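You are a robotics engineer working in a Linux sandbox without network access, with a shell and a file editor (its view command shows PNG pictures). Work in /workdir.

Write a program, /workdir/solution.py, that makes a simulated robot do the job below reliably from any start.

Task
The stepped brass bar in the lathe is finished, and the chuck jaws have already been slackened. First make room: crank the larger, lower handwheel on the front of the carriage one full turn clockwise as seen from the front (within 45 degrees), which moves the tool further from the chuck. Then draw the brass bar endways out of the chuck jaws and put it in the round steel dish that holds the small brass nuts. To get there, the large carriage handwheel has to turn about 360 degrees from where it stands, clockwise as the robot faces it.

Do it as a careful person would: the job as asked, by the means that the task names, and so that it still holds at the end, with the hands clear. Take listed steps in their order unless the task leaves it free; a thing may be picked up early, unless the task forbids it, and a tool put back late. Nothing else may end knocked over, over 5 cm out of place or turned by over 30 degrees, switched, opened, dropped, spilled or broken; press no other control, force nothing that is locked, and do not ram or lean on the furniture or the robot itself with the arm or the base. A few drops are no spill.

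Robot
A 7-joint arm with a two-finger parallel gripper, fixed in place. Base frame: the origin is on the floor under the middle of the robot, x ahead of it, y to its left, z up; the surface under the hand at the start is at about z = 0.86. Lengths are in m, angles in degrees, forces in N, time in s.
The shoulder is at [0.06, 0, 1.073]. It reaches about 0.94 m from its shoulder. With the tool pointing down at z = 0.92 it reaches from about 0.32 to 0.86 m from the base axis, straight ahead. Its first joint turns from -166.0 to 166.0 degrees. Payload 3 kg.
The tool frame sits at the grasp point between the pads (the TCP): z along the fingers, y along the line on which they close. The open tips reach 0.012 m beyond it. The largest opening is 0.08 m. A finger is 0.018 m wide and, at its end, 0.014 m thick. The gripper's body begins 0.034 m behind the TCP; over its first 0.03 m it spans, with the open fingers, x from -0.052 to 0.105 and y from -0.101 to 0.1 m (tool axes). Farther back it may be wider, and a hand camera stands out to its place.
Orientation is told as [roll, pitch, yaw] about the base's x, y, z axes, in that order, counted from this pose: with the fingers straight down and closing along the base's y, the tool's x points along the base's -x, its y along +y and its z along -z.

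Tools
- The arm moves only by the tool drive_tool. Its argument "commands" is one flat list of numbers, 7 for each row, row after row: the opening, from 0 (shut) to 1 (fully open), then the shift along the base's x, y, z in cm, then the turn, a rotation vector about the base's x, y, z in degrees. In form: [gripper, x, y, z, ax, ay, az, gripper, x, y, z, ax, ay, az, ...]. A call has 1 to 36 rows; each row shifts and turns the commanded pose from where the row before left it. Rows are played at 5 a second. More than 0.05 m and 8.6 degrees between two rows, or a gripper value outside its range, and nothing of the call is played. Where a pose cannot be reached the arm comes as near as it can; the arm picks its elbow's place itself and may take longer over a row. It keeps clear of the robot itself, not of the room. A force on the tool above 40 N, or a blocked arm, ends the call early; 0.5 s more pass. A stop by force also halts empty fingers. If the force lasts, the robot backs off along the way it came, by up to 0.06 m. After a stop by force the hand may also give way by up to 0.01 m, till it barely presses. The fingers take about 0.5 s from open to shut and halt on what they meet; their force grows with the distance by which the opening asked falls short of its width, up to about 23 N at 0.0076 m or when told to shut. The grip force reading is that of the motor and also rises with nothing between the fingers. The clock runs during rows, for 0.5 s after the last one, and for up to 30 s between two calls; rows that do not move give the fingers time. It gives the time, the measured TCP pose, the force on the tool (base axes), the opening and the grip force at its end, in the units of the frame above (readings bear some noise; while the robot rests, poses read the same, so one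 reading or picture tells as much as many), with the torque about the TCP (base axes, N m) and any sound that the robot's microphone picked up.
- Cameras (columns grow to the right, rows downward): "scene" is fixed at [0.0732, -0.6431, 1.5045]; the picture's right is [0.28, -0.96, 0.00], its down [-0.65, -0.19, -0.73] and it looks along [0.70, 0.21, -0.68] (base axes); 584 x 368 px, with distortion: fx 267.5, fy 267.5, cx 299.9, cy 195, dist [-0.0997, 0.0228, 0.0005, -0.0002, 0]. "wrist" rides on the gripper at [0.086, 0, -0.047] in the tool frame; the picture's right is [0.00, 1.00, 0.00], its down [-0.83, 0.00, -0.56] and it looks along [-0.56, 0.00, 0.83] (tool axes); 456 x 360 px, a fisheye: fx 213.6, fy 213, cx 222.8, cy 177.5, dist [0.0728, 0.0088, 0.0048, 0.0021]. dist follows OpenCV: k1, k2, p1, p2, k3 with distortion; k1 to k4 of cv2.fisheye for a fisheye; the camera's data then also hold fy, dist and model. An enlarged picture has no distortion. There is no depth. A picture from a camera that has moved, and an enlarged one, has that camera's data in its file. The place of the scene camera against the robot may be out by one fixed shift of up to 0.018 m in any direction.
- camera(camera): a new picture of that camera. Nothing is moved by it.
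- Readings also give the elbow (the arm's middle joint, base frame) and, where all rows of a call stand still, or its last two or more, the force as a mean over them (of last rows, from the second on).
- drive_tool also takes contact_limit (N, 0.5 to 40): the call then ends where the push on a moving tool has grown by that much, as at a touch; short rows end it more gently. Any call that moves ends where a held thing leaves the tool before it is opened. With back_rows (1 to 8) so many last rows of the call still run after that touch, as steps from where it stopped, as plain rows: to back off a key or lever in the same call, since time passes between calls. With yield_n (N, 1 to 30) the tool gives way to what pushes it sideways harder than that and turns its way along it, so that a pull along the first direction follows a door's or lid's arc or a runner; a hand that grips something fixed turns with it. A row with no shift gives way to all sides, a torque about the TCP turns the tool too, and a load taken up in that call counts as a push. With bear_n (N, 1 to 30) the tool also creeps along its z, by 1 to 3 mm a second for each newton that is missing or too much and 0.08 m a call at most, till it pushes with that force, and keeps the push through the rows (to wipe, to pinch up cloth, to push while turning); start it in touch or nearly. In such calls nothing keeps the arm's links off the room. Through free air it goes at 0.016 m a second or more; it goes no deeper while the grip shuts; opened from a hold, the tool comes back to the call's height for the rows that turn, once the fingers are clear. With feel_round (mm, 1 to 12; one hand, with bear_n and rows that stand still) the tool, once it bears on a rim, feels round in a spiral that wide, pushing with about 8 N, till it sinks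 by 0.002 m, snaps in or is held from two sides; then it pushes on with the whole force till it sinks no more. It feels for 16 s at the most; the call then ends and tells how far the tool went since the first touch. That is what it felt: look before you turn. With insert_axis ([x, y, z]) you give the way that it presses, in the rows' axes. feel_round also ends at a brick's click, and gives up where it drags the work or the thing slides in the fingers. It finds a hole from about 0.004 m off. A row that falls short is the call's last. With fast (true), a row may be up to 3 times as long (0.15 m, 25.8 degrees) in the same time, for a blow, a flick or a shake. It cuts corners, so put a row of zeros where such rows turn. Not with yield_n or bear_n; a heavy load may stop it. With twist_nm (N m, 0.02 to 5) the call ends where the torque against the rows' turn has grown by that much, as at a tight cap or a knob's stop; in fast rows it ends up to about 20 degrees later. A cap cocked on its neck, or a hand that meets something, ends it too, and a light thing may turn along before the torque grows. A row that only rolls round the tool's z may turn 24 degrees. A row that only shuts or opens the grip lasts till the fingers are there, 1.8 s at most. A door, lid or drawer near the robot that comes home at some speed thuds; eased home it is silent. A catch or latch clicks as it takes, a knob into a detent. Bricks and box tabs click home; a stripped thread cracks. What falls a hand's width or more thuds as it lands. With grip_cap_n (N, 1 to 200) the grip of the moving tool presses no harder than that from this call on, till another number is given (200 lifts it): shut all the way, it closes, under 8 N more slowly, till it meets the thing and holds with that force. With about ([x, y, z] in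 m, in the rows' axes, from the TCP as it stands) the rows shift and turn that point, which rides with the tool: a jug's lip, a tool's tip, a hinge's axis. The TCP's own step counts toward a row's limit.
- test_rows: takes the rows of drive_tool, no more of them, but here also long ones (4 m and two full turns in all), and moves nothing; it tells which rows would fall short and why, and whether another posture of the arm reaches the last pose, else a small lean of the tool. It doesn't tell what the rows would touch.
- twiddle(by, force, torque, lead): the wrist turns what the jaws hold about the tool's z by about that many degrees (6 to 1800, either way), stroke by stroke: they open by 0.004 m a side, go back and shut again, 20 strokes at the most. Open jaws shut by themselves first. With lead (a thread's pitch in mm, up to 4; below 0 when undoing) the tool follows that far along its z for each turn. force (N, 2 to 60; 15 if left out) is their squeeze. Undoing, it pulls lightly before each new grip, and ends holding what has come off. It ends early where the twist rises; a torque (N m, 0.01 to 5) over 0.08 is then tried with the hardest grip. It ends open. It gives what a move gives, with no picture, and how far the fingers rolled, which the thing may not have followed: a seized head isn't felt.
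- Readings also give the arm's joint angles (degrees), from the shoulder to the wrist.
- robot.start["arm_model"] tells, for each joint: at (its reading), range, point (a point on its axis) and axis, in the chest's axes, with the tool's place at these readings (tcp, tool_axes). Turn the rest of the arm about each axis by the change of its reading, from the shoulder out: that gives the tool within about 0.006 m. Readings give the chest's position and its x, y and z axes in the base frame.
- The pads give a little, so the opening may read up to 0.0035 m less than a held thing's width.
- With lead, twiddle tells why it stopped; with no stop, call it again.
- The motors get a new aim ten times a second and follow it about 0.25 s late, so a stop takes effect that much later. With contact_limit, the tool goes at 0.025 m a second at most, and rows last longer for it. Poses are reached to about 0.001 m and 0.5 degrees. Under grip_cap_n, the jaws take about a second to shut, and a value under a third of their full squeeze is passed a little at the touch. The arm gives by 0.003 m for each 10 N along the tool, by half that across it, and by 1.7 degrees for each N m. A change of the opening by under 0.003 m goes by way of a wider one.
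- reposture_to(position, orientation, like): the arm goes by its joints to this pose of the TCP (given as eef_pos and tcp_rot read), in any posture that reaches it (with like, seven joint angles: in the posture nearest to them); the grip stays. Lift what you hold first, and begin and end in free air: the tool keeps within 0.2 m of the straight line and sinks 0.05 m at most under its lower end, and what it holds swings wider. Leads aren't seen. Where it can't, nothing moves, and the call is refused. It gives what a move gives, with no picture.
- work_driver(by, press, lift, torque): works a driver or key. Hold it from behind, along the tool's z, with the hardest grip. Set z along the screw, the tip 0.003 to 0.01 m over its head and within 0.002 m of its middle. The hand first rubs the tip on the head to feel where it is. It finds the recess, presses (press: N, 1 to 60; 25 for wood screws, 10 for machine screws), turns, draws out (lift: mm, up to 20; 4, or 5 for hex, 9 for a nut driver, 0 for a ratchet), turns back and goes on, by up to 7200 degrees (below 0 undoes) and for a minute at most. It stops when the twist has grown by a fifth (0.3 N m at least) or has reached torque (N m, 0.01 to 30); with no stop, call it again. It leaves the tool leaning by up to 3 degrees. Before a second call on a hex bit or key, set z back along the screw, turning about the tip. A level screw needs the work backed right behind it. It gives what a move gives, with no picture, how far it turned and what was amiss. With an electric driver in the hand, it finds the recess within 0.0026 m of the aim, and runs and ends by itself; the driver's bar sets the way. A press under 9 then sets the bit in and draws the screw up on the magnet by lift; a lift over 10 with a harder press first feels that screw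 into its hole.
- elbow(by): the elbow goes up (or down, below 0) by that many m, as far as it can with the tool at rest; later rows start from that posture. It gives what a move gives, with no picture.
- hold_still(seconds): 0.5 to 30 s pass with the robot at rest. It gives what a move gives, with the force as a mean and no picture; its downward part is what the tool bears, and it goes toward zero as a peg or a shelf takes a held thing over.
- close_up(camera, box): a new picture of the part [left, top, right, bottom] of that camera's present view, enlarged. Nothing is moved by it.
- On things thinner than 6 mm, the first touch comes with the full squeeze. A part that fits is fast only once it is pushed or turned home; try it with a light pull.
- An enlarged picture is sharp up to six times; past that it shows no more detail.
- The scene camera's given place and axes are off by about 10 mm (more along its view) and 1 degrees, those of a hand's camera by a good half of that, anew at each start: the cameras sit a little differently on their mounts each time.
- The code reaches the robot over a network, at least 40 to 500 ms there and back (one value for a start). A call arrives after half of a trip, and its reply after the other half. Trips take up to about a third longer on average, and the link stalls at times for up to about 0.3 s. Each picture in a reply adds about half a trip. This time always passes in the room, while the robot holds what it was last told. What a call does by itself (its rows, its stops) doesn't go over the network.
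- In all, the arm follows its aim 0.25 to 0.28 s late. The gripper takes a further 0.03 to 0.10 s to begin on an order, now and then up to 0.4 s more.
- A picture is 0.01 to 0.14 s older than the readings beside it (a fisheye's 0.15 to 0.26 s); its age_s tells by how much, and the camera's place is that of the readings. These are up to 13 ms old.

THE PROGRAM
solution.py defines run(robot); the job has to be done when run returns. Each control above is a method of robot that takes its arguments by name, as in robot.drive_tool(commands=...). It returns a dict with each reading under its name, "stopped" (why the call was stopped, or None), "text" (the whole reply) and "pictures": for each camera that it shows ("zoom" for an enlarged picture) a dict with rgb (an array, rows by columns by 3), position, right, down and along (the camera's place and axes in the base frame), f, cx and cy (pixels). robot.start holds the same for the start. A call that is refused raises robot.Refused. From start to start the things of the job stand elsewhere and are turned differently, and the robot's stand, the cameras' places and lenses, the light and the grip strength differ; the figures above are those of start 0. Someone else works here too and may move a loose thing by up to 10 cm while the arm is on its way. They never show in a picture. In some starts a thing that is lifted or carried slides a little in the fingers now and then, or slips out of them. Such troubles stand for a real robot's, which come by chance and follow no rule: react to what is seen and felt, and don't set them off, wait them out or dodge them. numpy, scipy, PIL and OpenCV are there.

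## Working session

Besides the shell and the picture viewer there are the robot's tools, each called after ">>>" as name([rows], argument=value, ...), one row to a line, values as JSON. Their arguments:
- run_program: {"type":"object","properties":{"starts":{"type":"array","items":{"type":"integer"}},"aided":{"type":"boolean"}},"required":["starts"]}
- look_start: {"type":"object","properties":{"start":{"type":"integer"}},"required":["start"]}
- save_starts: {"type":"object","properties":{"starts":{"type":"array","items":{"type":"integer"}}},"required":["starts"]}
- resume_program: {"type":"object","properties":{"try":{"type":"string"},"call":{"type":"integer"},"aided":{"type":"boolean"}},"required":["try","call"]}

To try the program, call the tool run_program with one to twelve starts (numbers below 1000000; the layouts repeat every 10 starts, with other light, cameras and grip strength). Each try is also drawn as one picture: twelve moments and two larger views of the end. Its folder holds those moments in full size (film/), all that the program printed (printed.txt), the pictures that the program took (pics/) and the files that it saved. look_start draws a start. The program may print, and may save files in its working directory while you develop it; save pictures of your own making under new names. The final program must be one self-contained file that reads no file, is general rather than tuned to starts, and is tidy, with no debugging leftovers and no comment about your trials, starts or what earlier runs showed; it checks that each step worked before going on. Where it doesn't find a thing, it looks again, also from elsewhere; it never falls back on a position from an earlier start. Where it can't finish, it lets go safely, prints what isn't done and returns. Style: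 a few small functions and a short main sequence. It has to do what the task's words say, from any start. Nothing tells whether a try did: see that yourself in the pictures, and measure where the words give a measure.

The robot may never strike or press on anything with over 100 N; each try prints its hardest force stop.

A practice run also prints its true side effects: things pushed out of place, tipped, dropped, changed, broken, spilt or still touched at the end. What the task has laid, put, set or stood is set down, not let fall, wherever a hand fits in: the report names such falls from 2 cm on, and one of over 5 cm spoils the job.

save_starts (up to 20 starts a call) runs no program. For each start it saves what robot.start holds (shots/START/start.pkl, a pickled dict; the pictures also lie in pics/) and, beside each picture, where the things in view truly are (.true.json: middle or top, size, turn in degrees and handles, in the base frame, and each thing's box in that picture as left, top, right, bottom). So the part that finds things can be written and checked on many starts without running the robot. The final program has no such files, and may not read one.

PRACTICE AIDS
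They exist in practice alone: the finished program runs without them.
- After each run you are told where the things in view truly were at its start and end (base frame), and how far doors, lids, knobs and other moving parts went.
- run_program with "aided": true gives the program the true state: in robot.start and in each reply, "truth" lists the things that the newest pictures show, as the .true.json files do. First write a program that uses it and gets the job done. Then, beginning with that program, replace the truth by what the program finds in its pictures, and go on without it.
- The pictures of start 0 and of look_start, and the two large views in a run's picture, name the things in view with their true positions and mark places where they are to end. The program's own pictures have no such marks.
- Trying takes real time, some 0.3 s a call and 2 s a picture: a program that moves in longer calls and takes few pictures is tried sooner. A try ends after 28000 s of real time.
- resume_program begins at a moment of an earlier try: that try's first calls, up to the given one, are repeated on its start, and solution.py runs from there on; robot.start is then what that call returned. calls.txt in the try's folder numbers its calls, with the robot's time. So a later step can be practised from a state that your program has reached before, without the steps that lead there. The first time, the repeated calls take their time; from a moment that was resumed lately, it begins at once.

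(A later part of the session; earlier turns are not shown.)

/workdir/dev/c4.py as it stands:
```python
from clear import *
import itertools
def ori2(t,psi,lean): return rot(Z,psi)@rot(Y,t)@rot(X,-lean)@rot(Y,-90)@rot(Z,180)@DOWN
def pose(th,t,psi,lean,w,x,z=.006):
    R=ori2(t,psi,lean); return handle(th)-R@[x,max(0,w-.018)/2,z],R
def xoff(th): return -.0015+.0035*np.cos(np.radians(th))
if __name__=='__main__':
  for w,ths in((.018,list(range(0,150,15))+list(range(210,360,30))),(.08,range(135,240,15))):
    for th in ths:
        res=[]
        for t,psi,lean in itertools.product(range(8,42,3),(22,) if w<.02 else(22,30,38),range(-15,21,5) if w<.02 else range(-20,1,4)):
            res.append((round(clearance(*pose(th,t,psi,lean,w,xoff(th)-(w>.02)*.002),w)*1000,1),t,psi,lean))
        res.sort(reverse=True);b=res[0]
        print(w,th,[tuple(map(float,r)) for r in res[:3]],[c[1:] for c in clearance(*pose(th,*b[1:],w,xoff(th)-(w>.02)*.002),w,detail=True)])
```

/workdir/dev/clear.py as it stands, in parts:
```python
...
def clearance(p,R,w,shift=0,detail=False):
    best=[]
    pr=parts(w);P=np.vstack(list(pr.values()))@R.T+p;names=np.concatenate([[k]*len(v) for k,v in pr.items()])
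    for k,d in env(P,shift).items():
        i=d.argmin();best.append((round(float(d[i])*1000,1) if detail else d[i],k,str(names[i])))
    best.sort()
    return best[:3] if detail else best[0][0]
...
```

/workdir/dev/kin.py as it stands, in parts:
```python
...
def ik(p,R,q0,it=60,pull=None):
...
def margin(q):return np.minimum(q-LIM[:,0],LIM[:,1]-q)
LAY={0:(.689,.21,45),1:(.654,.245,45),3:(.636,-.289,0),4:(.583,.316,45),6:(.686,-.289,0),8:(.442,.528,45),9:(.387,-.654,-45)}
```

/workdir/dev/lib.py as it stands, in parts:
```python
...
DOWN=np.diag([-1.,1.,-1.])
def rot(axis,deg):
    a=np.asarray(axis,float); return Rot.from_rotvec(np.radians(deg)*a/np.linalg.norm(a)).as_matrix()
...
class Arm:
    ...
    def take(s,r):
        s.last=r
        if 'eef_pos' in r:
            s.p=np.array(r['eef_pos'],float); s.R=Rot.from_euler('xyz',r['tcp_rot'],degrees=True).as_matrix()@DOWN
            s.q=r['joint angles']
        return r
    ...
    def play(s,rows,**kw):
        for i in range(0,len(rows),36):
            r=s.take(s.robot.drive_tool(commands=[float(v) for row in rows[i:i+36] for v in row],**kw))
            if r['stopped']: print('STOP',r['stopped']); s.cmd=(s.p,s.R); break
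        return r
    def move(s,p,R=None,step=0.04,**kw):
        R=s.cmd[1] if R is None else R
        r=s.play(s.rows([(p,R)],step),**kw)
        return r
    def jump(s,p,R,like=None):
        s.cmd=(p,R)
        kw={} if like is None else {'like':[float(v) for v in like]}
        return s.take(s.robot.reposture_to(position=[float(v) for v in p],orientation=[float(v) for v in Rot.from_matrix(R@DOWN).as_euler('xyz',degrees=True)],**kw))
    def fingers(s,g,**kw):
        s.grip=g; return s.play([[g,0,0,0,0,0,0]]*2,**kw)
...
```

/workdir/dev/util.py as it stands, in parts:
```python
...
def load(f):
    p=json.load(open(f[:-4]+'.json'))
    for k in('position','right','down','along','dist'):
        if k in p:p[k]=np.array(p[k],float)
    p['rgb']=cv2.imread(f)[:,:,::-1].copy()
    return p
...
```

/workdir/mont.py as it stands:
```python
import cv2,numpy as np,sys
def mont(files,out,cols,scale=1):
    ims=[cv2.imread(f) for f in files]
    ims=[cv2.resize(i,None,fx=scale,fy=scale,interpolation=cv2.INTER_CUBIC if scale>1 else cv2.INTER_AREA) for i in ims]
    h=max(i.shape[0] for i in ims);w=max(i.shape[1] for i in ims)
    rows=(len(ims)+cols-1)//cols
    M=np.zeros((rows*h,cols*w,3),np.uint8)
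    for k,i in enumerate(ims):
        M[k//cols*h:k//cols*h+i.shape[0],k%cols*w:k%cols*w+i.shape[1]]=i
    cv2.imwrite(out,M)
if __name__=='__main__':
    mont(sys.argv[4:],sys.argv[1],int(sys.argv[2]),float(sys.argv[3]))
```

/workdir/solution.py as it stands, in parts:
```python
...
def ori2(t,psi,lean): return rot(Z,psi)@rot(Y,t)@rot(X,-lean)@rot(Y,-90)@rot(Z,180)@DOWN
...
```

```bash
cd /workdir && ls && cat dev/lib.py && cat dev/e7.py
```

```text
dev
dump.py
mont.py
pics
runs
shots
solution.py
start0
import numpy as np, cv2, pickle
from scipy.spatial.transform import Rotation as Rot
DOWN=np.diag([-1.,1.,-1.])
def rot(axis,deg):
    a=np.asarray(axis,float); return Rot.from_rotvec(np.radians(deg)*a/np.linalg.norm(a)).as_matrix()
X,Y,Z=np.eye(3)
class Arm:
    def __init__(s,robot):
        s.robot=robot; s.grip=1.0; s.take(robot.start); s.cmd=(s.p,s.R)
    def take(s,r):
        s.last=r
        if 'eef_pos' in r:
            s.p=np.array(r['eef_pos'],float); s.R=Rot.from_euler('xyz',r['tcp_rot'],degrees=True).as_matrix()@DOWN
            s.q=r['joint angles']
        return r
    def rows(s,poses,step=0.04,turn=8.0):
        out=[];p,R=s.cmd
        for p1,R1 in poses:
            d=np.asarray(p1)-p; w=Rot.from_matrix(R1@R.T).as_rotvec(degrees=True)
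            n=max(1,int(np.ceil(max(np.linalg.norm(d)/step,np.linalg.norm(w)/turn))))
            out+=[[s.grip,*(100*d/n),*(w/n)]]*n
            p,R=np.asarray(p1),R1
        s.cmd=(p,R)
        return out
    def play(s,rows,**kw):
        for i in range(0,len(rows),36):
            r=s.take(s.robot.drive_tool(commands=[float(v) for row in rows[i:i+36] for v in row],**kw))
            if r['stopped']: print('STOP',r['stopped']); s.cmd=(s.p,s.R); break
        return r
    def move(s,p,R=None,step=0.04,**kw):
        R=s.cmd[1] if R is None else R
        r=s.play(s.rows([(p,R)],step),**kw)
        return r
    def jump(s,p,R,like=None):
        s.cmd=(p,R)
        kw={} if like is None else {'like':[float(v) for v in like]}
        return s.take(s.robot.reposture_to(position=[float(v) for v in p],orientation=[float(v) for v in Rot.from_matrix(R@DOWN).as_euler('xyz',degrees=True)],**kw))
    def fingers(s,g,**kw):
        s.grip=g; return s.play([[g,0,0,0,0,0,0]]*2,**kw)
def truth_frame(st):
    T={t['name']:t for t in st['truth']}
    w=T['large carriage handwheel']
    yaw=np.degrees(np.arctan2(w['axis'][1],w['axis'][0]))
    return np.array([*w['pivot'][:2],0]),rot(Z,yaw),T
def look_pose(cam,target,L):
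    d=np.asarray(target,float)-np.asarray(cam,float)
    yaw=np.degrees(np.arctan2(d[1],d[0])); dip=np.degrees(np.arctan2(np.hypot(d[0],d[1]),-d[2]))
    R=rot(Z,yaw)@rot(Y,-(dip-34.1))@DOWN
    return np.asarray(cam)-R@np.array([0.086,0,-0.047]),R
def project(pic,P):
    P=np.atleast_2d(P)-pic['position']
    c=np.stack([P@pic['right'],P@pic['down'],P@pic['along']],-1)
    f=pic['f'];fy=pic.get('fy',f);m=pic.get('model')
    if m=='fisheye':
        r=np.hypot(c[:,0],c[:,1]);t=np.arctan2(r,c[:,2]);k=pic['dist']
        s=t*(1+k[0]*t**2+k[1]*t**4+k[2]*t**6+k[3]*t**8)/np.maximum(r,1e-9)
        x,y=c[:,0]*s,c[:,1]*s
    else:
        x,y=c[:,0]/c[:,2],c[:,1]/c[:,2]
        if m:
            k1,k2,p1,p2,k3=pic['dist'];r2=x*x+y*y;g=1+k1*r2+k2*r2**2+k3*r2**3
            x,y=x*g+2*p1*x*y+p2*(r2+2*x*x),y*g+p1*(r2+2*y*y)+2*p2*x*y
    return np.stack([pic['cx']+f*x,pic['cy']+fy*y],-1)
def zoom(robot,cam,P,half):
    pic=robot.camera(camera=cam)['pictures'][cam]
    u,v=project(pic,P)[0]; h,w=pic['rgb'].shape[:2]
    u=np.clip(u,half,w-half); v=np.clip(v,half,h-half)
    return robot.close_up(camera=cam,box=[int(u-half),int(v-half),int(u+half),int(v+half)])['pictures']['zoom']
def ori2(t,psi,lean): return rot(Z,psi)@rot(Y,t)@rot(X,-lean)@rot(Y,-90)@rot(Z,180)@DOWN
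K=np.array([(0,9,-3,1.5,5,3),(30,9,3,0,5,3),(60,12,18,0,5,3),(90,20,27,-1.5,5,4),(120,25,23,-3,12,5),(150,27,20,-4.5,19,6),(165,33,24,-5,20,6),(180,36,23,-4.5,20,6),(210,31,17,-3,14,5),(240,25,10,-1,8,4),(270,17,3,0,5,3),(315,11,-3,0,5,3),(360,9,-3,1.5,5,3)])
def run(robot):
    a=Arm(robot); O,L,T=truth_frame(robot.start)
    rng=np.random.default_rng(int(abs(a.p[0])*1e4)); err=rng.choice([-1,1],3)*[0.0015,0.0015,0.0015]; print('err',err)
    def P(x,y,z): return O+L@(np.array([x,y,z])+err)
    def show(tag):
        r=a.last;T={t['name']:t.get('now') for t in r['truth']}
        return f"{tag} {np.round(1000*L.T@(a.p-a.cmd[0])).astype(int)} F{np.round(L.T@r['force']).astype(int)} {r['gripper_width']} {round(T.get('large carriage handwheel',0)-1890)}"
    def H(th): return P(-.055,-.034*np.sin(np.radians(th))-.02*th/360,.918+.034*np.cos(np.radians(th)))
    az=np.degrees(np.arctan2(O[1],O[0])); need=az-np.degrees(np.arctan2(L[1,0],L[0,0]))+17
    def pose(th,mid):
        t,lean,x,psi,z=[np.interp(th,K[:,0],K[:,i]) for i in(1,2,3,4,5)]
        x+=5.5*np.radians(th-mid)*np.sin(np.radians(mid))
        R=L@ori2(t,max(psi,need),lean); return H(th)-R@[x/1000,0,z/1000],R
    a.move(P(-.2,.05,1.25),L@DOWN)
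    a.jump(P(-.15,0,1.12),L@ori2(20,25,0),[az+10,10,-25,135,130,60,38])
    a.move(P(-.18,-.02,.95),L@ori2(10,25,0))
    a.fingers(0.35)
    p,R=pose(0,15)
    a.move(p-0.04*L@X,R);a.move(p,R,contact_limit=6)
    for t0 in range(0,360,30):
        a.move(*pose(t0,t0+15))
        a.grip=0;a.play([[0]*7],grip_cap_n=6);s=show('grip')
        a.play(a.rows([pose(t0+th,t0+15) for th in range(5,31,5)]));print(s,show(f'| {t0+30}'),round(a.q[4]))
        a.grip=0.35;a.play([[0.35]+[0]*6])
    a.move(a.cmd[0]-0.06*L@X)
```

```bash
cd /workdir && cat dev/util.py && cat dev/ba.py && cat dev/clear.py && cat dev/kin.py && ls runs dev
```

```text
import json,cv2,numpy as np,sys
sys.path.insert(0,'/workdir/dev')
from lib import *
def load(f):
    p=json.load(open(f[:-4]+'.json'))
    for k in('position','right','down','along','dist'):
        if k in p:p[k]=np.array(p[k],float)
    p['rgb']=cv2.imread(f)[:,:,::-1].copy()
    return p
def ray(p,u,v):
    d=p['along']+p['right']*(u-p['cx'])/p['f']+p['down']*(v-p['cy'])/p['f']; return d/np.linalg.norm(d)
def tri(obs):
    A=np.zeros((3,3));b=np.zeros(3)
    for p,u,v in obs:
        d=ray(p,u,v);M=np.eye(3)-np.outer(d,d);A+=M;b+=M@p['position']
    x=np.linalg.solve(A,b)
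    return x,[round(float(np.linalg.norm(np.cross(x-p['position'],ray(p,u,v)))),4) for p,u,v in obs]
def hit(p,u,v,P,n):
    d=ray(p,u,v); return p['position']+d*((P-p['position'])@n)/(d@n)
from util import *
from scipy.optimize import least_squares
np.set_printoptions(precision=4,suppress=True,linewidth=150)
def corrected(z,R,x):
    z=dict(z);Q=R@Rot.from_rotvec(x[3:6]).as_matrix()@R.T
    z['position']=z['position']+R@x[:3]
    for k in('right','down','along'):z[k]=Q@z[k]
    return z
def calib(out,verbose=True):
    sift=cv2.SIFT_create(contrastThreshold=0.01)
    F=[]
    for p,R,w,z in out:
        g=cv2.cvtColor(z['rgb'],cv2.COLOR_RGB2GRAY);k,d=sift.detectAndCompute(g,None)
        uv=np.array([a.pt for a in k]);r=z['along']+np.outer((uv[:,0]-z['cx'])/z['f'],z['right'])+np.outer((uv[:,1]-z['cy'])/z['f'],z['down'])
        F.append((r/np.linalg.norm(r,axis=1)[:,None]@R,d))
    M=[]
    for i in range(len(out)):
        for j in range(i):
            if np.linalg.norm(out[i][3]['position']-out[j][3]['position'])<0.02:continue
            m=[a for a,b in cv2.BFMatcher().knnMatch(F[i][1],F[j][1],2) if a.distance<0.7*b.distance]
            if len(m)>12:M.append((i,j,F[i][0][[a.queryIdx for a in m]],F[j][0][[a.trainIdx for a in m]]))
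    def res(x):
        Q=Rot.from_rotvec(x[3:6]).as_matrix();o=[]
        for i,j,a,b in M:
            Ri,Rj=out[i][1],out[j][1]
            t=out[i][3]['position']+Ri@x[:3]-out[j][3]['position']-Rj@x[:3]
            a=a@Q.T@Ri.T;b=b@Q.T@Rj.T
            o.append(np.einsum('ij,ij->i',np.cross(t,a),b)/np.sqrt((np.cross(t,a)**2).sum(1)+(np.cross(t,b)**2).sum(1)))
        return np.concatenate(o)
    x=np.zeros(6)
    for s in(0.02,0.005,0.001):
        r=least_squares(res,x,loss='cauchy',f_scale=s,x_scale=0.01);x=r.x
    if verbose:print(len(M),len(r.fun),np.median(abs(r.fun)),x[:3],np.degrees(x[3:]))
    return x
if __name__=='__main__':
    out=pickle.load(open('/workdir/runs/005_start3/geo.pkl','rb'))
    x=calib([o for i,o in enumerate(out) if i not in(1,2,3)])
    calib([out[i] for i in (0,4,5,6)])
    calib([out[i] for i in (6,7,8,9,10)])
    calib([out[i] for i in (11,12,13,14,15)])
    pickle.dump([(p,R,w,corrected(z,R,x)) for p,R,w,z in out],open('/workdir/dev/geo_c.pkl','wb'))
    for i,o in enumerate(out):cv2.imwrite(f'/tmp/g{i}.png',o[3]['rgb'][:,:,::-1])
import sys;sys.path.insert(0,'/workdir/dev')
from lib import *
np.set_printoptions(precision=4,suppress=True,linewidth=150)
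def prism(poly,y0,y1,s=0.004):
    pts=[];poly=np.array(poly)
    ys=np.linspace(y0,y1,max(2,int(abs(y1-y0)/s)+1))
    for a,b in zip(poly,np.roll(poly,-1,0)):
        for t in np.linspace(0,1,max(1,int(np.linalg.norm(b-a)/s)),endpoint=False):
            q=a+t*(b-a);pts+=[[q[0],y,q[1]] for y in ys]
    return np.array(pts)
BODY=np.vstack([prism([(-.018,-.035),(.018,-.035),(.021,-.045),(.029,-.12),(-.029,-.12),(-.021,-.045)],-.092,.092,.006),prism([(-.016,-.045),(.016,-.045),(.025,-.11),(-.025,-.11)],-.102,.102,.0203)])
BOX=prism([(-.054,-.047),(-.029,-.047),(-.029,-.086),(-.054,-.086)],-.014,.014)
CAM=np.vstack([prism([(.076,-.062),(.1,-.049),(.117,-.071),(.095,-.085)],-.014,.014),prism([(.03,-.09),(.08,-.069),(.085,-.081),(.03,-.103)],-.008,.008)])
WR=np.array([[.05*np.cos(a),.05*np.sin(a),z] for a in np.arange(0,6.28,.4) for z in(-.125,-.16,-.2,-.25)])
def finger(w,s):
    pts=[]
    for z,y0,y1,x in[(.012,0,.014,.008),(.008,0,.014,.009),(.002,0,.014,.009),(-.006,0,.014,.009),(-.013,.012,.019,.01),(-.02,.016,.023,.0105),(-.026,.012,.027,.0105),(-.035,.012,.027,.0105)]:
        pts+=[[xx,s*(w/2+y),z] for xx in np.linspace(-x,x,5) for y in np.linspace(y0,y1,4)]
    return np.array(pts)
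def parts(w): return dict(body=BODY,box=BOX,cam=CAM,wrist=WR,fp=finger(w,1),fm=finger(w,-1))
def sbox(P,lo,hi):
    d=np.maximum(np.array(lo)-P,P-np.array(hi));return np.linalg.norm(np.maximum(d,0),axis=1)+np.minimum(d.max(1),0)
def scyl(P,ax,c,r,a,b):
    o=[i for i in range(3) if i!=ax]
    d=np.stack([np.hypot(P[:,o[0]]-c[0],P[:,o[1]]-c[1])-r,np.maximum(a-P[:,ax],P[:,ax]-b)],1)
    return np.linalg.norm(np.maximum(d,0),axis=1)+np.minimum(d.max(1),0)
def env(P,shift=0):
    Q=P+[0,shift,0]
    return dict(table=P[:,2]-np.where(P[:,0]>-.096,.863,.86),lip=sbox(P,(-.096,-.5,.86),(-.091,.55,.874)),
     wheel=np.minimum(scyl(Q,0,(0,.918),.04,-.023,0),scyl(Q,0,(0,.918),.006,-.028,0)),
     small=np.minimum(np.minimum(scyl(Q,0,(-.013,.998),.03,-.056,-.044),scyl(Q,0,(-.013,.998),.006,-.062,0)),scyl(Q,0,(-.013,.998),.021,-.044,0)),
     shandle=scyl(Q,0,(-.037,.998),.0065,-.094,-.05),feed=np.minimum(np.linalg.norm(Q-[-.028,-.115,.936],axis=1)-.011,sbox(Q,(-.022,-.11,.915),(0,-.055,.935))),
     apron=sbox(Q,(-.002,-.09,.885),(.3,.04,1.02)),top=np.minimum(sbox(Q,(.015,-.13,1),(.13,.075,1.075)),sbox(Q,(.05,-.01,1),(.1,.062,1.112))),
     lever=sbox(Q,(-.025,-.025,1.095),(.08,.03,1.122)),bed=sbox(P,(.02,-.5,.86),(.2,.3,.98)),
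     chuck=np.minimum(scyl(P,1,(.124,1.052),.051,.215,.31),scyl(P,1,(.124,1.052),.035,.206,.31)),head=sbox(P,(-.02,.30,.86),(.23,.55,1.13)))
def clearance(p,R,w,shift=0,detail=False):
    best=[]
    pr=parts(w);P=np.vstack(list(pr.values()))@R.T+p;names=np.concatenate([[k]*len(v) for k,v in pr.items()])
    for k,d in env(P,shift).items():
        i=d.argmin();best.append((round(float(d[i])*1000,1) if detail else d[i],k,str(names[i])))
    best.sort()
    return best[:3] if detail else best[0][0]
def ori(t,phi=0,psi=0,flip=True):
    return rot(Z,psi)@rot(X,phi)@rot(Y,-(90-t))@(rot(Z,180) if flip else np.eye(3))@DOWN
def handle(th): return np.array([-.055,-.034*np.sin(np.radians(th)),.918+.034*np.cos(np.radians(th))])
if __name__=='__main__':
    from scipy.optimize import differential_evolution as de
    for mode in('grip','push'):
      for th in (range(0,360,30) if mode=='grip' else range(120,260,20)):
        for flip in(True,):
            w=.012 if mode=='grip' else .08
            def pose(v):
                R=ori(v[0],v[1],v[2],flip);y=0 if mode=='grip' else .034*(1 if flip else -1)
                return handle(th)-R@[v[3],y,v[4]],R
            r=de(lambda v:-clearance(*pose(v),w),[(0,70),(-30,30),(-1,1) if mode=='grip' else(-25,25),(-.004,.004),(0,.006)],popsize=6,maxiter=25,seed=1,polish=False)
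            print(mode,th,flip,r.x,clearance(*pose(r.x),w,detail=True))
import sys;sys.path.insert(0,'/workdir/dev')
from lib import *
from scipy.optimize import least_squares
np.set_printoptions(precision=3,suppress=True,linewidth=150)
AM=pickle.load(open('/workdir/shots/0/start.pkl','rb'))['arm_model']
LIM=np.array(AM['range']);PT=np.array(AM['point']);AX=np.array(AM['axis']);AT=np.array(AM['at'])
CH=np.array([0,0,1.073])
def fk(q):
    R=np.eye(3);t=np.zeros(3);pts=[];axs=[]
    Rs=Rot.from_rotvec(AX/np.linalg.norm(AX,axis=1)[:,None]*np.radians(np.asarray(q)-AT)[:,None]).as_matrix()
    for i in range(7):
        pts.append(R@PT[i]+t+CH);axs.append(R@AX[i])
        t=t+R@(PT[i]-Rs[i]@PT[i]);R=R@Rs[i]
    return R@AM['tcp']+t+CH,R@np.array(AM['tool_axes']).T,np.array(pts),np.array(axs)
def ik(p,R,q0,it=60,pull=None):
    q=np.array(q0,float)
    for _ in range(it):
        p1,R1,pts,axs=fk(q)
        e=np.r_[p-p1,0.3*Rot.from_matrix(R@R1.T).as_rotvec()]
        if np.linalg.norm(e)<2e-4:break
        J=np.vstack([np.cross(axs,p1-pts).T,0.3*axs.T])
        for k in range(2):
            dq=np.degrees(J.T@np.linalg.solve(J@J.T+1e-4*np.eye(6),e))
            bad=(q+dq<LIM[:,0])|(q+dq>LIM[:,1])
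            J[:,bad&(margin(q)<.5)]=0
        q=np.clip(q+dq*min(1,20/abs(dq).max()),LIM[:,0],LIM[:,1])
    return q,np.linalg.norm(e)
def margin(q):return np.minimum(q-LIM[:,0],LIM[:,1]-q)
LAY={0:(.689,.21,45),1:(.654,.245,45),3:(.636,-.289,0),4:(.583,.316,45),6:(.686,-.289,0),8:(.442,.528,45),9:(.387,-.654,-45)}
dev:
ba.py
c2.py
c3.py
c4.py
c5.py
c6.py
clear.py
e1.py
e2.py
e3.py
e4.py
e5.py
e6.py
e7.py
geo_c.pkl
k1.py
kin.py
lib.py
m1.py
m2.py
m3.py
util.py

runs:
002_start3
003_start0
004_start6
005_start3
006_start3
007_start0
007_start8
008_start0
008_start8
009_start10
009_start18
009_start8
```

View /workdir/start0/pics/000_scene.png

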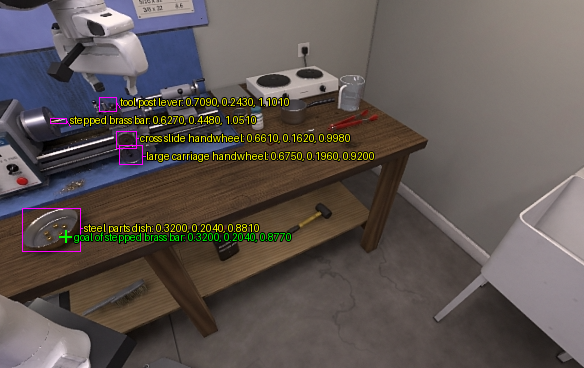

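View /workdir/start0/pics/000_wrist.png

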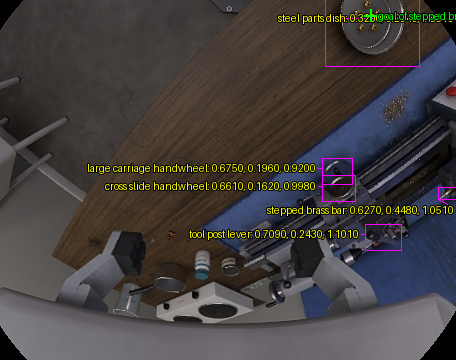

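```bash
cd /workdir && tail -4 runs/009_start8/calls.txt | cut -c1-250; tail -2 runs/009_start18/calls.txt | cut -c1-250; tail -2 runs/008_start0/calls.txt | cut -c1-200; cat dev/c6.py | head -40; python - <<'E'
import json
for t in json.load(open('/workdir/shots/0/pics/000_scene.true.json')): print(t)
E
```

```text
52 91.4 s drive_tool
53 93.3 s drive_tool
54 94.8 s drive_tool
55 96.0 s drive_tool
54 104.8 s drive_tool
55 106.3 s drive_tool
26 41.1 s drive_tool
27 42.1 s drive_tool
from c4 import *
src=open('/workdir/dev/e6.py').read();exec(src[src.index('K=np'):src.index('def run')])
for th in range(0,361,15):
    t,lean,x,psi,z=[np.interp(th,K[:,0],K[:,i]) for i in(1,2,3,4,5)]
    print(th,clearance(*pose(th,t,psi,lean,.018,x/1000,z/1000),.018,detail=True)[:2])
time_s
things
```

```bash
cd /workdir && python - <<'E'
import pickle,cv2
out=pickle.load(open('dev/geo_c.pkl','rb'))
for i,o in enumerate(out):cv2.imwrite(f'/tmp/g{i:02d}.png',o[3]['rgb'][:,:,::-1])
print(len(out))
E
python mont.py /tmp/m.png 4 0.8 /tmp/g0[0456789].png /tmp/g1[0-5].png
```

```text
18
```

View /tmp/m.png

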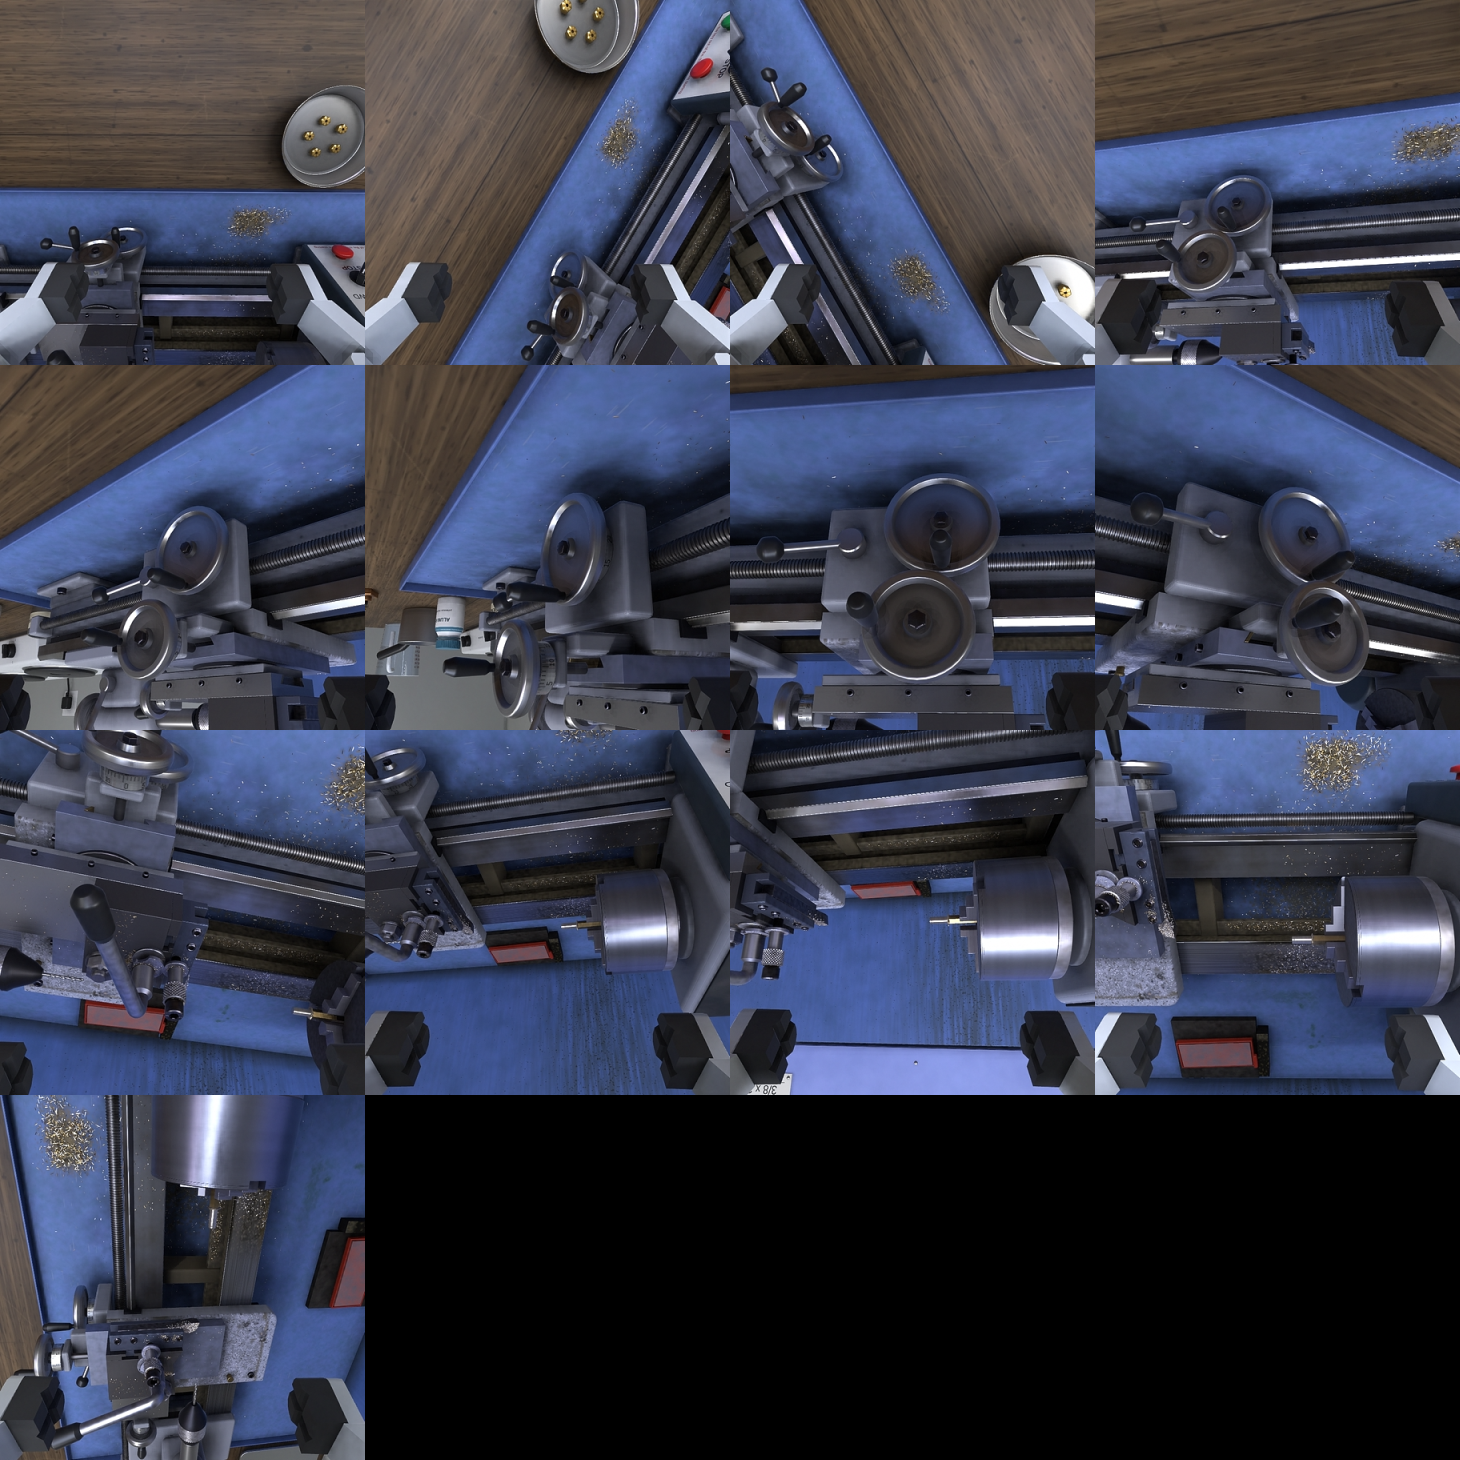

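```bash
cd /workdir && python - <<'E'
import json
for t in json.load(open('/workdir/shots/0/pics/000_scene.true.json'))['things']: print(t)
E
```

```text
{'name': 'large carriage handwheel', 'centre': [0.675, 0.196, 0.92], 'handles': [[0.659, 0.18, 0.952]], 'moves': 'turns', 'axis': [0.71, 0.71, 0.0], 'pivot': [0.689, 0.21, 0.918], 'now': 1890.0, 'shut_open': [0.0, 360.0], 'box': [119, 145, 142, 164]}
{'name': 'stepped brass bar', 'centre': [0.627, 0.448, 1.051], 'size': [0.008, 0.009, 0.08], 'yaw': 45.0, 'tilt': 90, 'foot_top_z': [1.046, 1.055], 'box': [50, 118, 66, 123]}
{'name': 'steel parts dish', 'centre': [0.32, 0.204, 0.881], 'size': [0.15, 0.146, 0.042], 'yaw': -168.0, 'tilt': 0, 'foot_top_z': [0.86, 0.902], 'box': [22, 208, 80, 251]}
{'name': 'cross slide handwheel', 'centre': [0.661, 0.162, 0.998], 'handles': [[0.664, 0.132, 0.998]], 'moves': 'turns', 'axis': [0.71, 0.71, 0.0], 'pivot': [0.674, 0.177, 0.998], 'now': 0.0, 'shut_open': [0.0, 360.0], 'box': [116, 131, 136, 148]}
{'name': 'tool post lever', 'centre': [0.709, 0.243, 1.101], 'handles': [[0.689, 0.194, 1.11]], 'moves': 'turns', 'axis': [0.0, 0.0, 1.0], 'pivot': [0.724, 0.28, 1.072], 'now': 0.0, 'shut_open': [0.0, 90.0], 'box': [99, 97, 116, 111]}
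```

```bash
cd /workdir && cat > dev/k2.py <<'E'
from kin import *
from clear import clearance
import json
def barR(al,be): return rot(Y,-be)@rot(X,al)@rot(Z,-90)@DOWN
for s in range(20):
    T={}
    for c in('scene','wrist'):
        for t in json.load(open(f'/workdir/shots/{s}/pics/000_{c}.true.json'))['things']:T[t['name']]=t
    d=T.get('steel parts dish',{}).get('centre');w=T.get('large carriage handwheel')
    st=pickle.load(open(f'/workdir/shots/{s}/start.pkl','rb'))
    if s<10 or 1:print(s,'dish',d,d and round(np.hypot(*d[:2]),3),'pivot',w and w['pivot'],'bar',T.get('stepped brass bar',{}).get('centre'),'hand',st['eef_pos'])
for al in(5,10,15,20):
  for be in(16,30,45):
    R=barR(al,be)
    print(al,be,[clearance(np.array([.124,.184-d,1.051])-R@[0,0,.004],R,.02,shift=.02,detail=True)[:1] for d in(0,.058)])
for k,(x,y,yaw) in LAY.items():
    L=rot(Z,yaw);O=np.array([x,y,0])
    for be in(16,30,45):
        R=L@barR(12,be);p=O+L@[.124,.184,1.055];az=np.degrees(np.arctan2(p[1],p[0]))
        q,e=ik(p,R,[az,20,0,70,0,90,90],it=200);print(k,be,q.round(),round(e,4),margin(q).min().round())
E
cd dev && python k2.py
```

```text
0 dish [0.32, 0.204, 0.881] 0.379 pivot [0.689, 0.21, 0.918] bar [0.627, 0.448, 1.051] hand [0.4998, -0.0908, 1.27]
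1 dish [0.163, 0.33, 0.881] 0.368 pivot [0.654, 0.245, 0.918] bar [0.591, 0.483, 1.051] hand [0.5246, -0.0198, 1.2693]
2 dish [0.295, 0.218, 0.881] 0.367 pivot [0.654, 0.245, 0.918] bar [0.591, 0.483, 1.051] hand [0.3635, -0.116, 1.2232]
3 dish [0.448, 0.032, 0.881] 0.449 pivot [0.636, -0.289, 0.918] bar [0.76, -0.077, 1.051] hand [0.501, 0.1016, 1.285]
4 dish [0.242, 0.255, 0.881] 0.352 pivot [0.583, 0.316, 0.918] bar None hand [0.2347, 0.5083, 1.2098]
5 dish [0.193, 0.404, 0.881] 0.448 pivot [0.583, 0.316, 0.918] bar None hand [0.0333, 0.3893, 1.2366]
6 dish [0.385, 0.002, 0.881] 0.385 pivot [0.686, -0.289, 0.918] bar [0.81, -0.077, 1.051] hand [0.3359, -0.3937, 1.2881]
7 dish [0.215, 0.412, 0.881] 0.465 pivot [0.689, 0.21, 0.918] bar [0.627, 0.447, 1.051] hand [0.412, 0.1177, 1.2068]
8 dish [0.15, 0.481, 0.881] 0.504 pivot [0.442, 0.528, 0.918] bar [0.379, 0.766, 1.051] hand [0.1318, 0.4667, 1.3023]
9 dish [0.519, -0.172, 0.881] 0.547 pivot [0.387, -0.654, 0.918] bar [0.624, -0.591, 1.051] hand [0.4973, -0.2344, 1.248]
10 dish [0.32, 0.204, 0.881] 0.379 pivot [0.689, 0.21, 0.918] bar [0.627, 0.447, 1.051] hand [0.4627, 0.2429, 1.2491]
11 dish [0.163, 0.33, 0.881] 0.368 pivot [0.654, 0.245, 0.918] bar [0.592, 0.483, 1.051] hand [0.2035, 0.3284, 1.2314]
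12 dish [0.296, 0.218, 0.881] 0.368 pivot [0.654, 0.245, 0.918] bar [0.592, 0.483, 1.051] hand [0.5491, -0.0286, 1.2344]
13 dish [0.448, 0.032, 0.881] 0.449 pivot [0.636, -0.289, 0.918] bar [0.76, -0.077, 1.051] hand [0.4032, -0.0691, 1.2628]
14 dish [0.243, 0.255, 0.881] 0.352 pivot [0.583, 0.316, 0.918] bar None hand [0.5353, 0.0281, 1.2175]
15 dish [0.193, 0.404, 0.881] 0.448 pivot [0.583, 0.316, 0.918] bar [0.521, 0.553, 1.051] hand [0.5561, -0.0537, 1.3067]
16 dish [0.385, 0.002, 0.881] 0.385 pivot [0.686, -0.289, 0.918] bar [0.81, -0.077, 1.051] hand [0.2967, -0.2387, 1.2626]
17 dish [0.215, 0.412, 0.881] 0.465 pivot [0.689, 0.21, 0.918] bar [0.627, 0.447, 1.051] hand [0.3147, 0.3101, 1.2341]
18 dish [0.15, 0.481, 0.881] 0.504 pivot [0.442, 0.528, 0.918] bar None hand [0.457, 0.1366, 1.2998]
19 dish [0.519, -0.172, 0.881] 0.547 pivot [0.387, -0.654, 0.918] bar [0.624, -0.591, 1.051] hand [0.077, -0.4691, 1.275]
5 16 [[(6.0, 'head', 'cam')], [(9.6, 'chuck', 'cam')]]
5 30 [[(6.0, 'head', 'cam')], [(9.7, 'chuck', 'cam')]]
5 45 [[(6.0, 'head', 'cam')], [(9.8, 'chuck', 'cam')]]
10 16 [[(12.4, 'chuck', 'body')], [(14.5, 'top', 'box')]]
10 30 [[(12.4, 'chuck', 'body')], [(10.0, 'top', 'box')]]
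10 45 [[(12.4, 'chuck', 'fp')], [(7.5, 'top', 'box')]]
15 16 [[(12.2, 'chuck', 'fp')], [(8.3, 'top', 'box')]]
15 30 [[(12.2, 'chuck', 'fp')], [(5.5, 'top', 'box')]]
15 45 [[(12.2, 'chuck', 'fp')], [(2.3, 'top', 'box')]]
20 16 [[(11.7, 'chuck', 'fp')], [(2.5, 'top', 'box')]]
20 30 [[(11.7, 'chuck', 'fp')], [(1.3, 'top', 'box')]]
20 45 [[(11.7, 'chuck', 'fp')], [(-1.6, 'top', 'box')]]
0 16 [29. 26.  6. 89. 16. 53. 68.] 0.0 51.0
0 30 [ 26.  21.   9. 102.  27.  33.  56.] 0.0 63.0
0 45 [ 20.  20.  19. 108.  51.  16.  30.] 0.0001 49.0
1 16 [33. 24.  5. 92. 15. 50. 72.] 0.0 47.0
1 30 [ 31.  20.   8. 104.  25.  30.  61.] 0.0 58.0
1 45 [ 23.  19.  20. 110.  49.  12.  35.] 0.0002 45.0
3 16 [-15.  22.   4.  95.  17.  51.  68.] 0.0 51.0
3 30 [-17.  18.   7. 106.  29.  32.  55.] 0.0 64.0
3 45 [-23.  17.  17. 112.  56.  16.  27.] 0.0 49.0
4 16 [42. 23.  4. 95. 14. 47. 81.] 0.0 38.0
4 30 [ 41.  19.   7. 106.  20.  26.  73.] 0.0 46.0
4 45 [ 33.  19.  20. 113.  39.   5.  51.] 0.0 38.0
6 16 [-14.  32.   4.  80.  15.  56.  70.] 0.0 49.0
6 30 [-17.  26.   8.  94.  24.  35.  60.] 0.0 59.0
6 45 [-24.  25.  19. 102.  43.  16.  37.] 0.0001 49.0
8 16 [ 64.  43.   1.  62.   7.  56. 105.] 0.0 14.0
8 30 [ 66.  36.  -0.  80.   3.  32. 105.] 0.0 14.0
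8 45 [ 70.  35.  -5.  90.  -4.   9. 110.] 0.0 9.0
9 16 [-53.  48.   3.  54.  13.  64.  78.] 0.0001 41.0
9 30 [-54.  38.   6.  75.  18.  39.  70.] 0.0 49.0
9 45 [-60.  35.  15.  87.  28.  17.  55.] 0.0 50.0
```

```bash
cd /workdir && cat > dev/e8.py <<'E'
def run(robot):
    a=Arm(robot); O=np.array([.442,.528,0]);L=rot(Z,45)
    def P(x,y,z): return O+L@np.array([x,y,z])
    def show(tag):
        r=a.last;T={t['name']:t for t in r.get('truth',[])}.get('stepped brass bar',{})
        print(tag,np.round(1000*L.T@(a.p-a.cmd[0]),1),np.round(L.T@r['force'],1),np.round(L.T@r['ft_torque'],2),r['gripper_width'],r['grasp_force'],np.round(L.T@(T['centre']-O),4) if T else None,T.get('yaw'),T.get('tilt'),np.round(a.q))
    def snap():
        return a.take(robot.close_up(camera='wrist',box=[93,48,353,308]))
    a.move(P(-.2,.0,1.0));a.move(P(-.17,0,1.15),L@ori2(20,25,0))
    R=L@rot(Y,-16)@rot(X,10)@rot(Z,-90)@DOWN
    g=P(.124,.184,1.051)-R@[0,0,.004]
    a.jump(P(-.05,.1,1.25),R,[60,20,0,90,0,70,100]);show('jump')
    a.fingers(0.4)
    a.move(g-.1*R[:,2]);snap();show('above')
    a.move(g-.04*R[:,2]);snap();show('above')
    a.move(g,contact_limit=5);snap();show('at')
    a.grip=0;a.play([[0]*7]*2,grip_cap_n=200);snap();show('grip')
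    for i in range(4):
        a.move(a.cmd[0]-.015*L@Y,step=.005);snap();show('pull')
    a.move(a.cmd[0]+.1*Z);snap();show('lift')
E
cat dev/lib.py dev/e8.py > solution.py; sed -i '1i def ori2(t,psi,lean): return rot(Z,psi)@rot(Y,t)@rot(X,-lean)@rot(Y,-90)@rot(Z,180)@DOWN' solution.py
```

```text
(no output)
```

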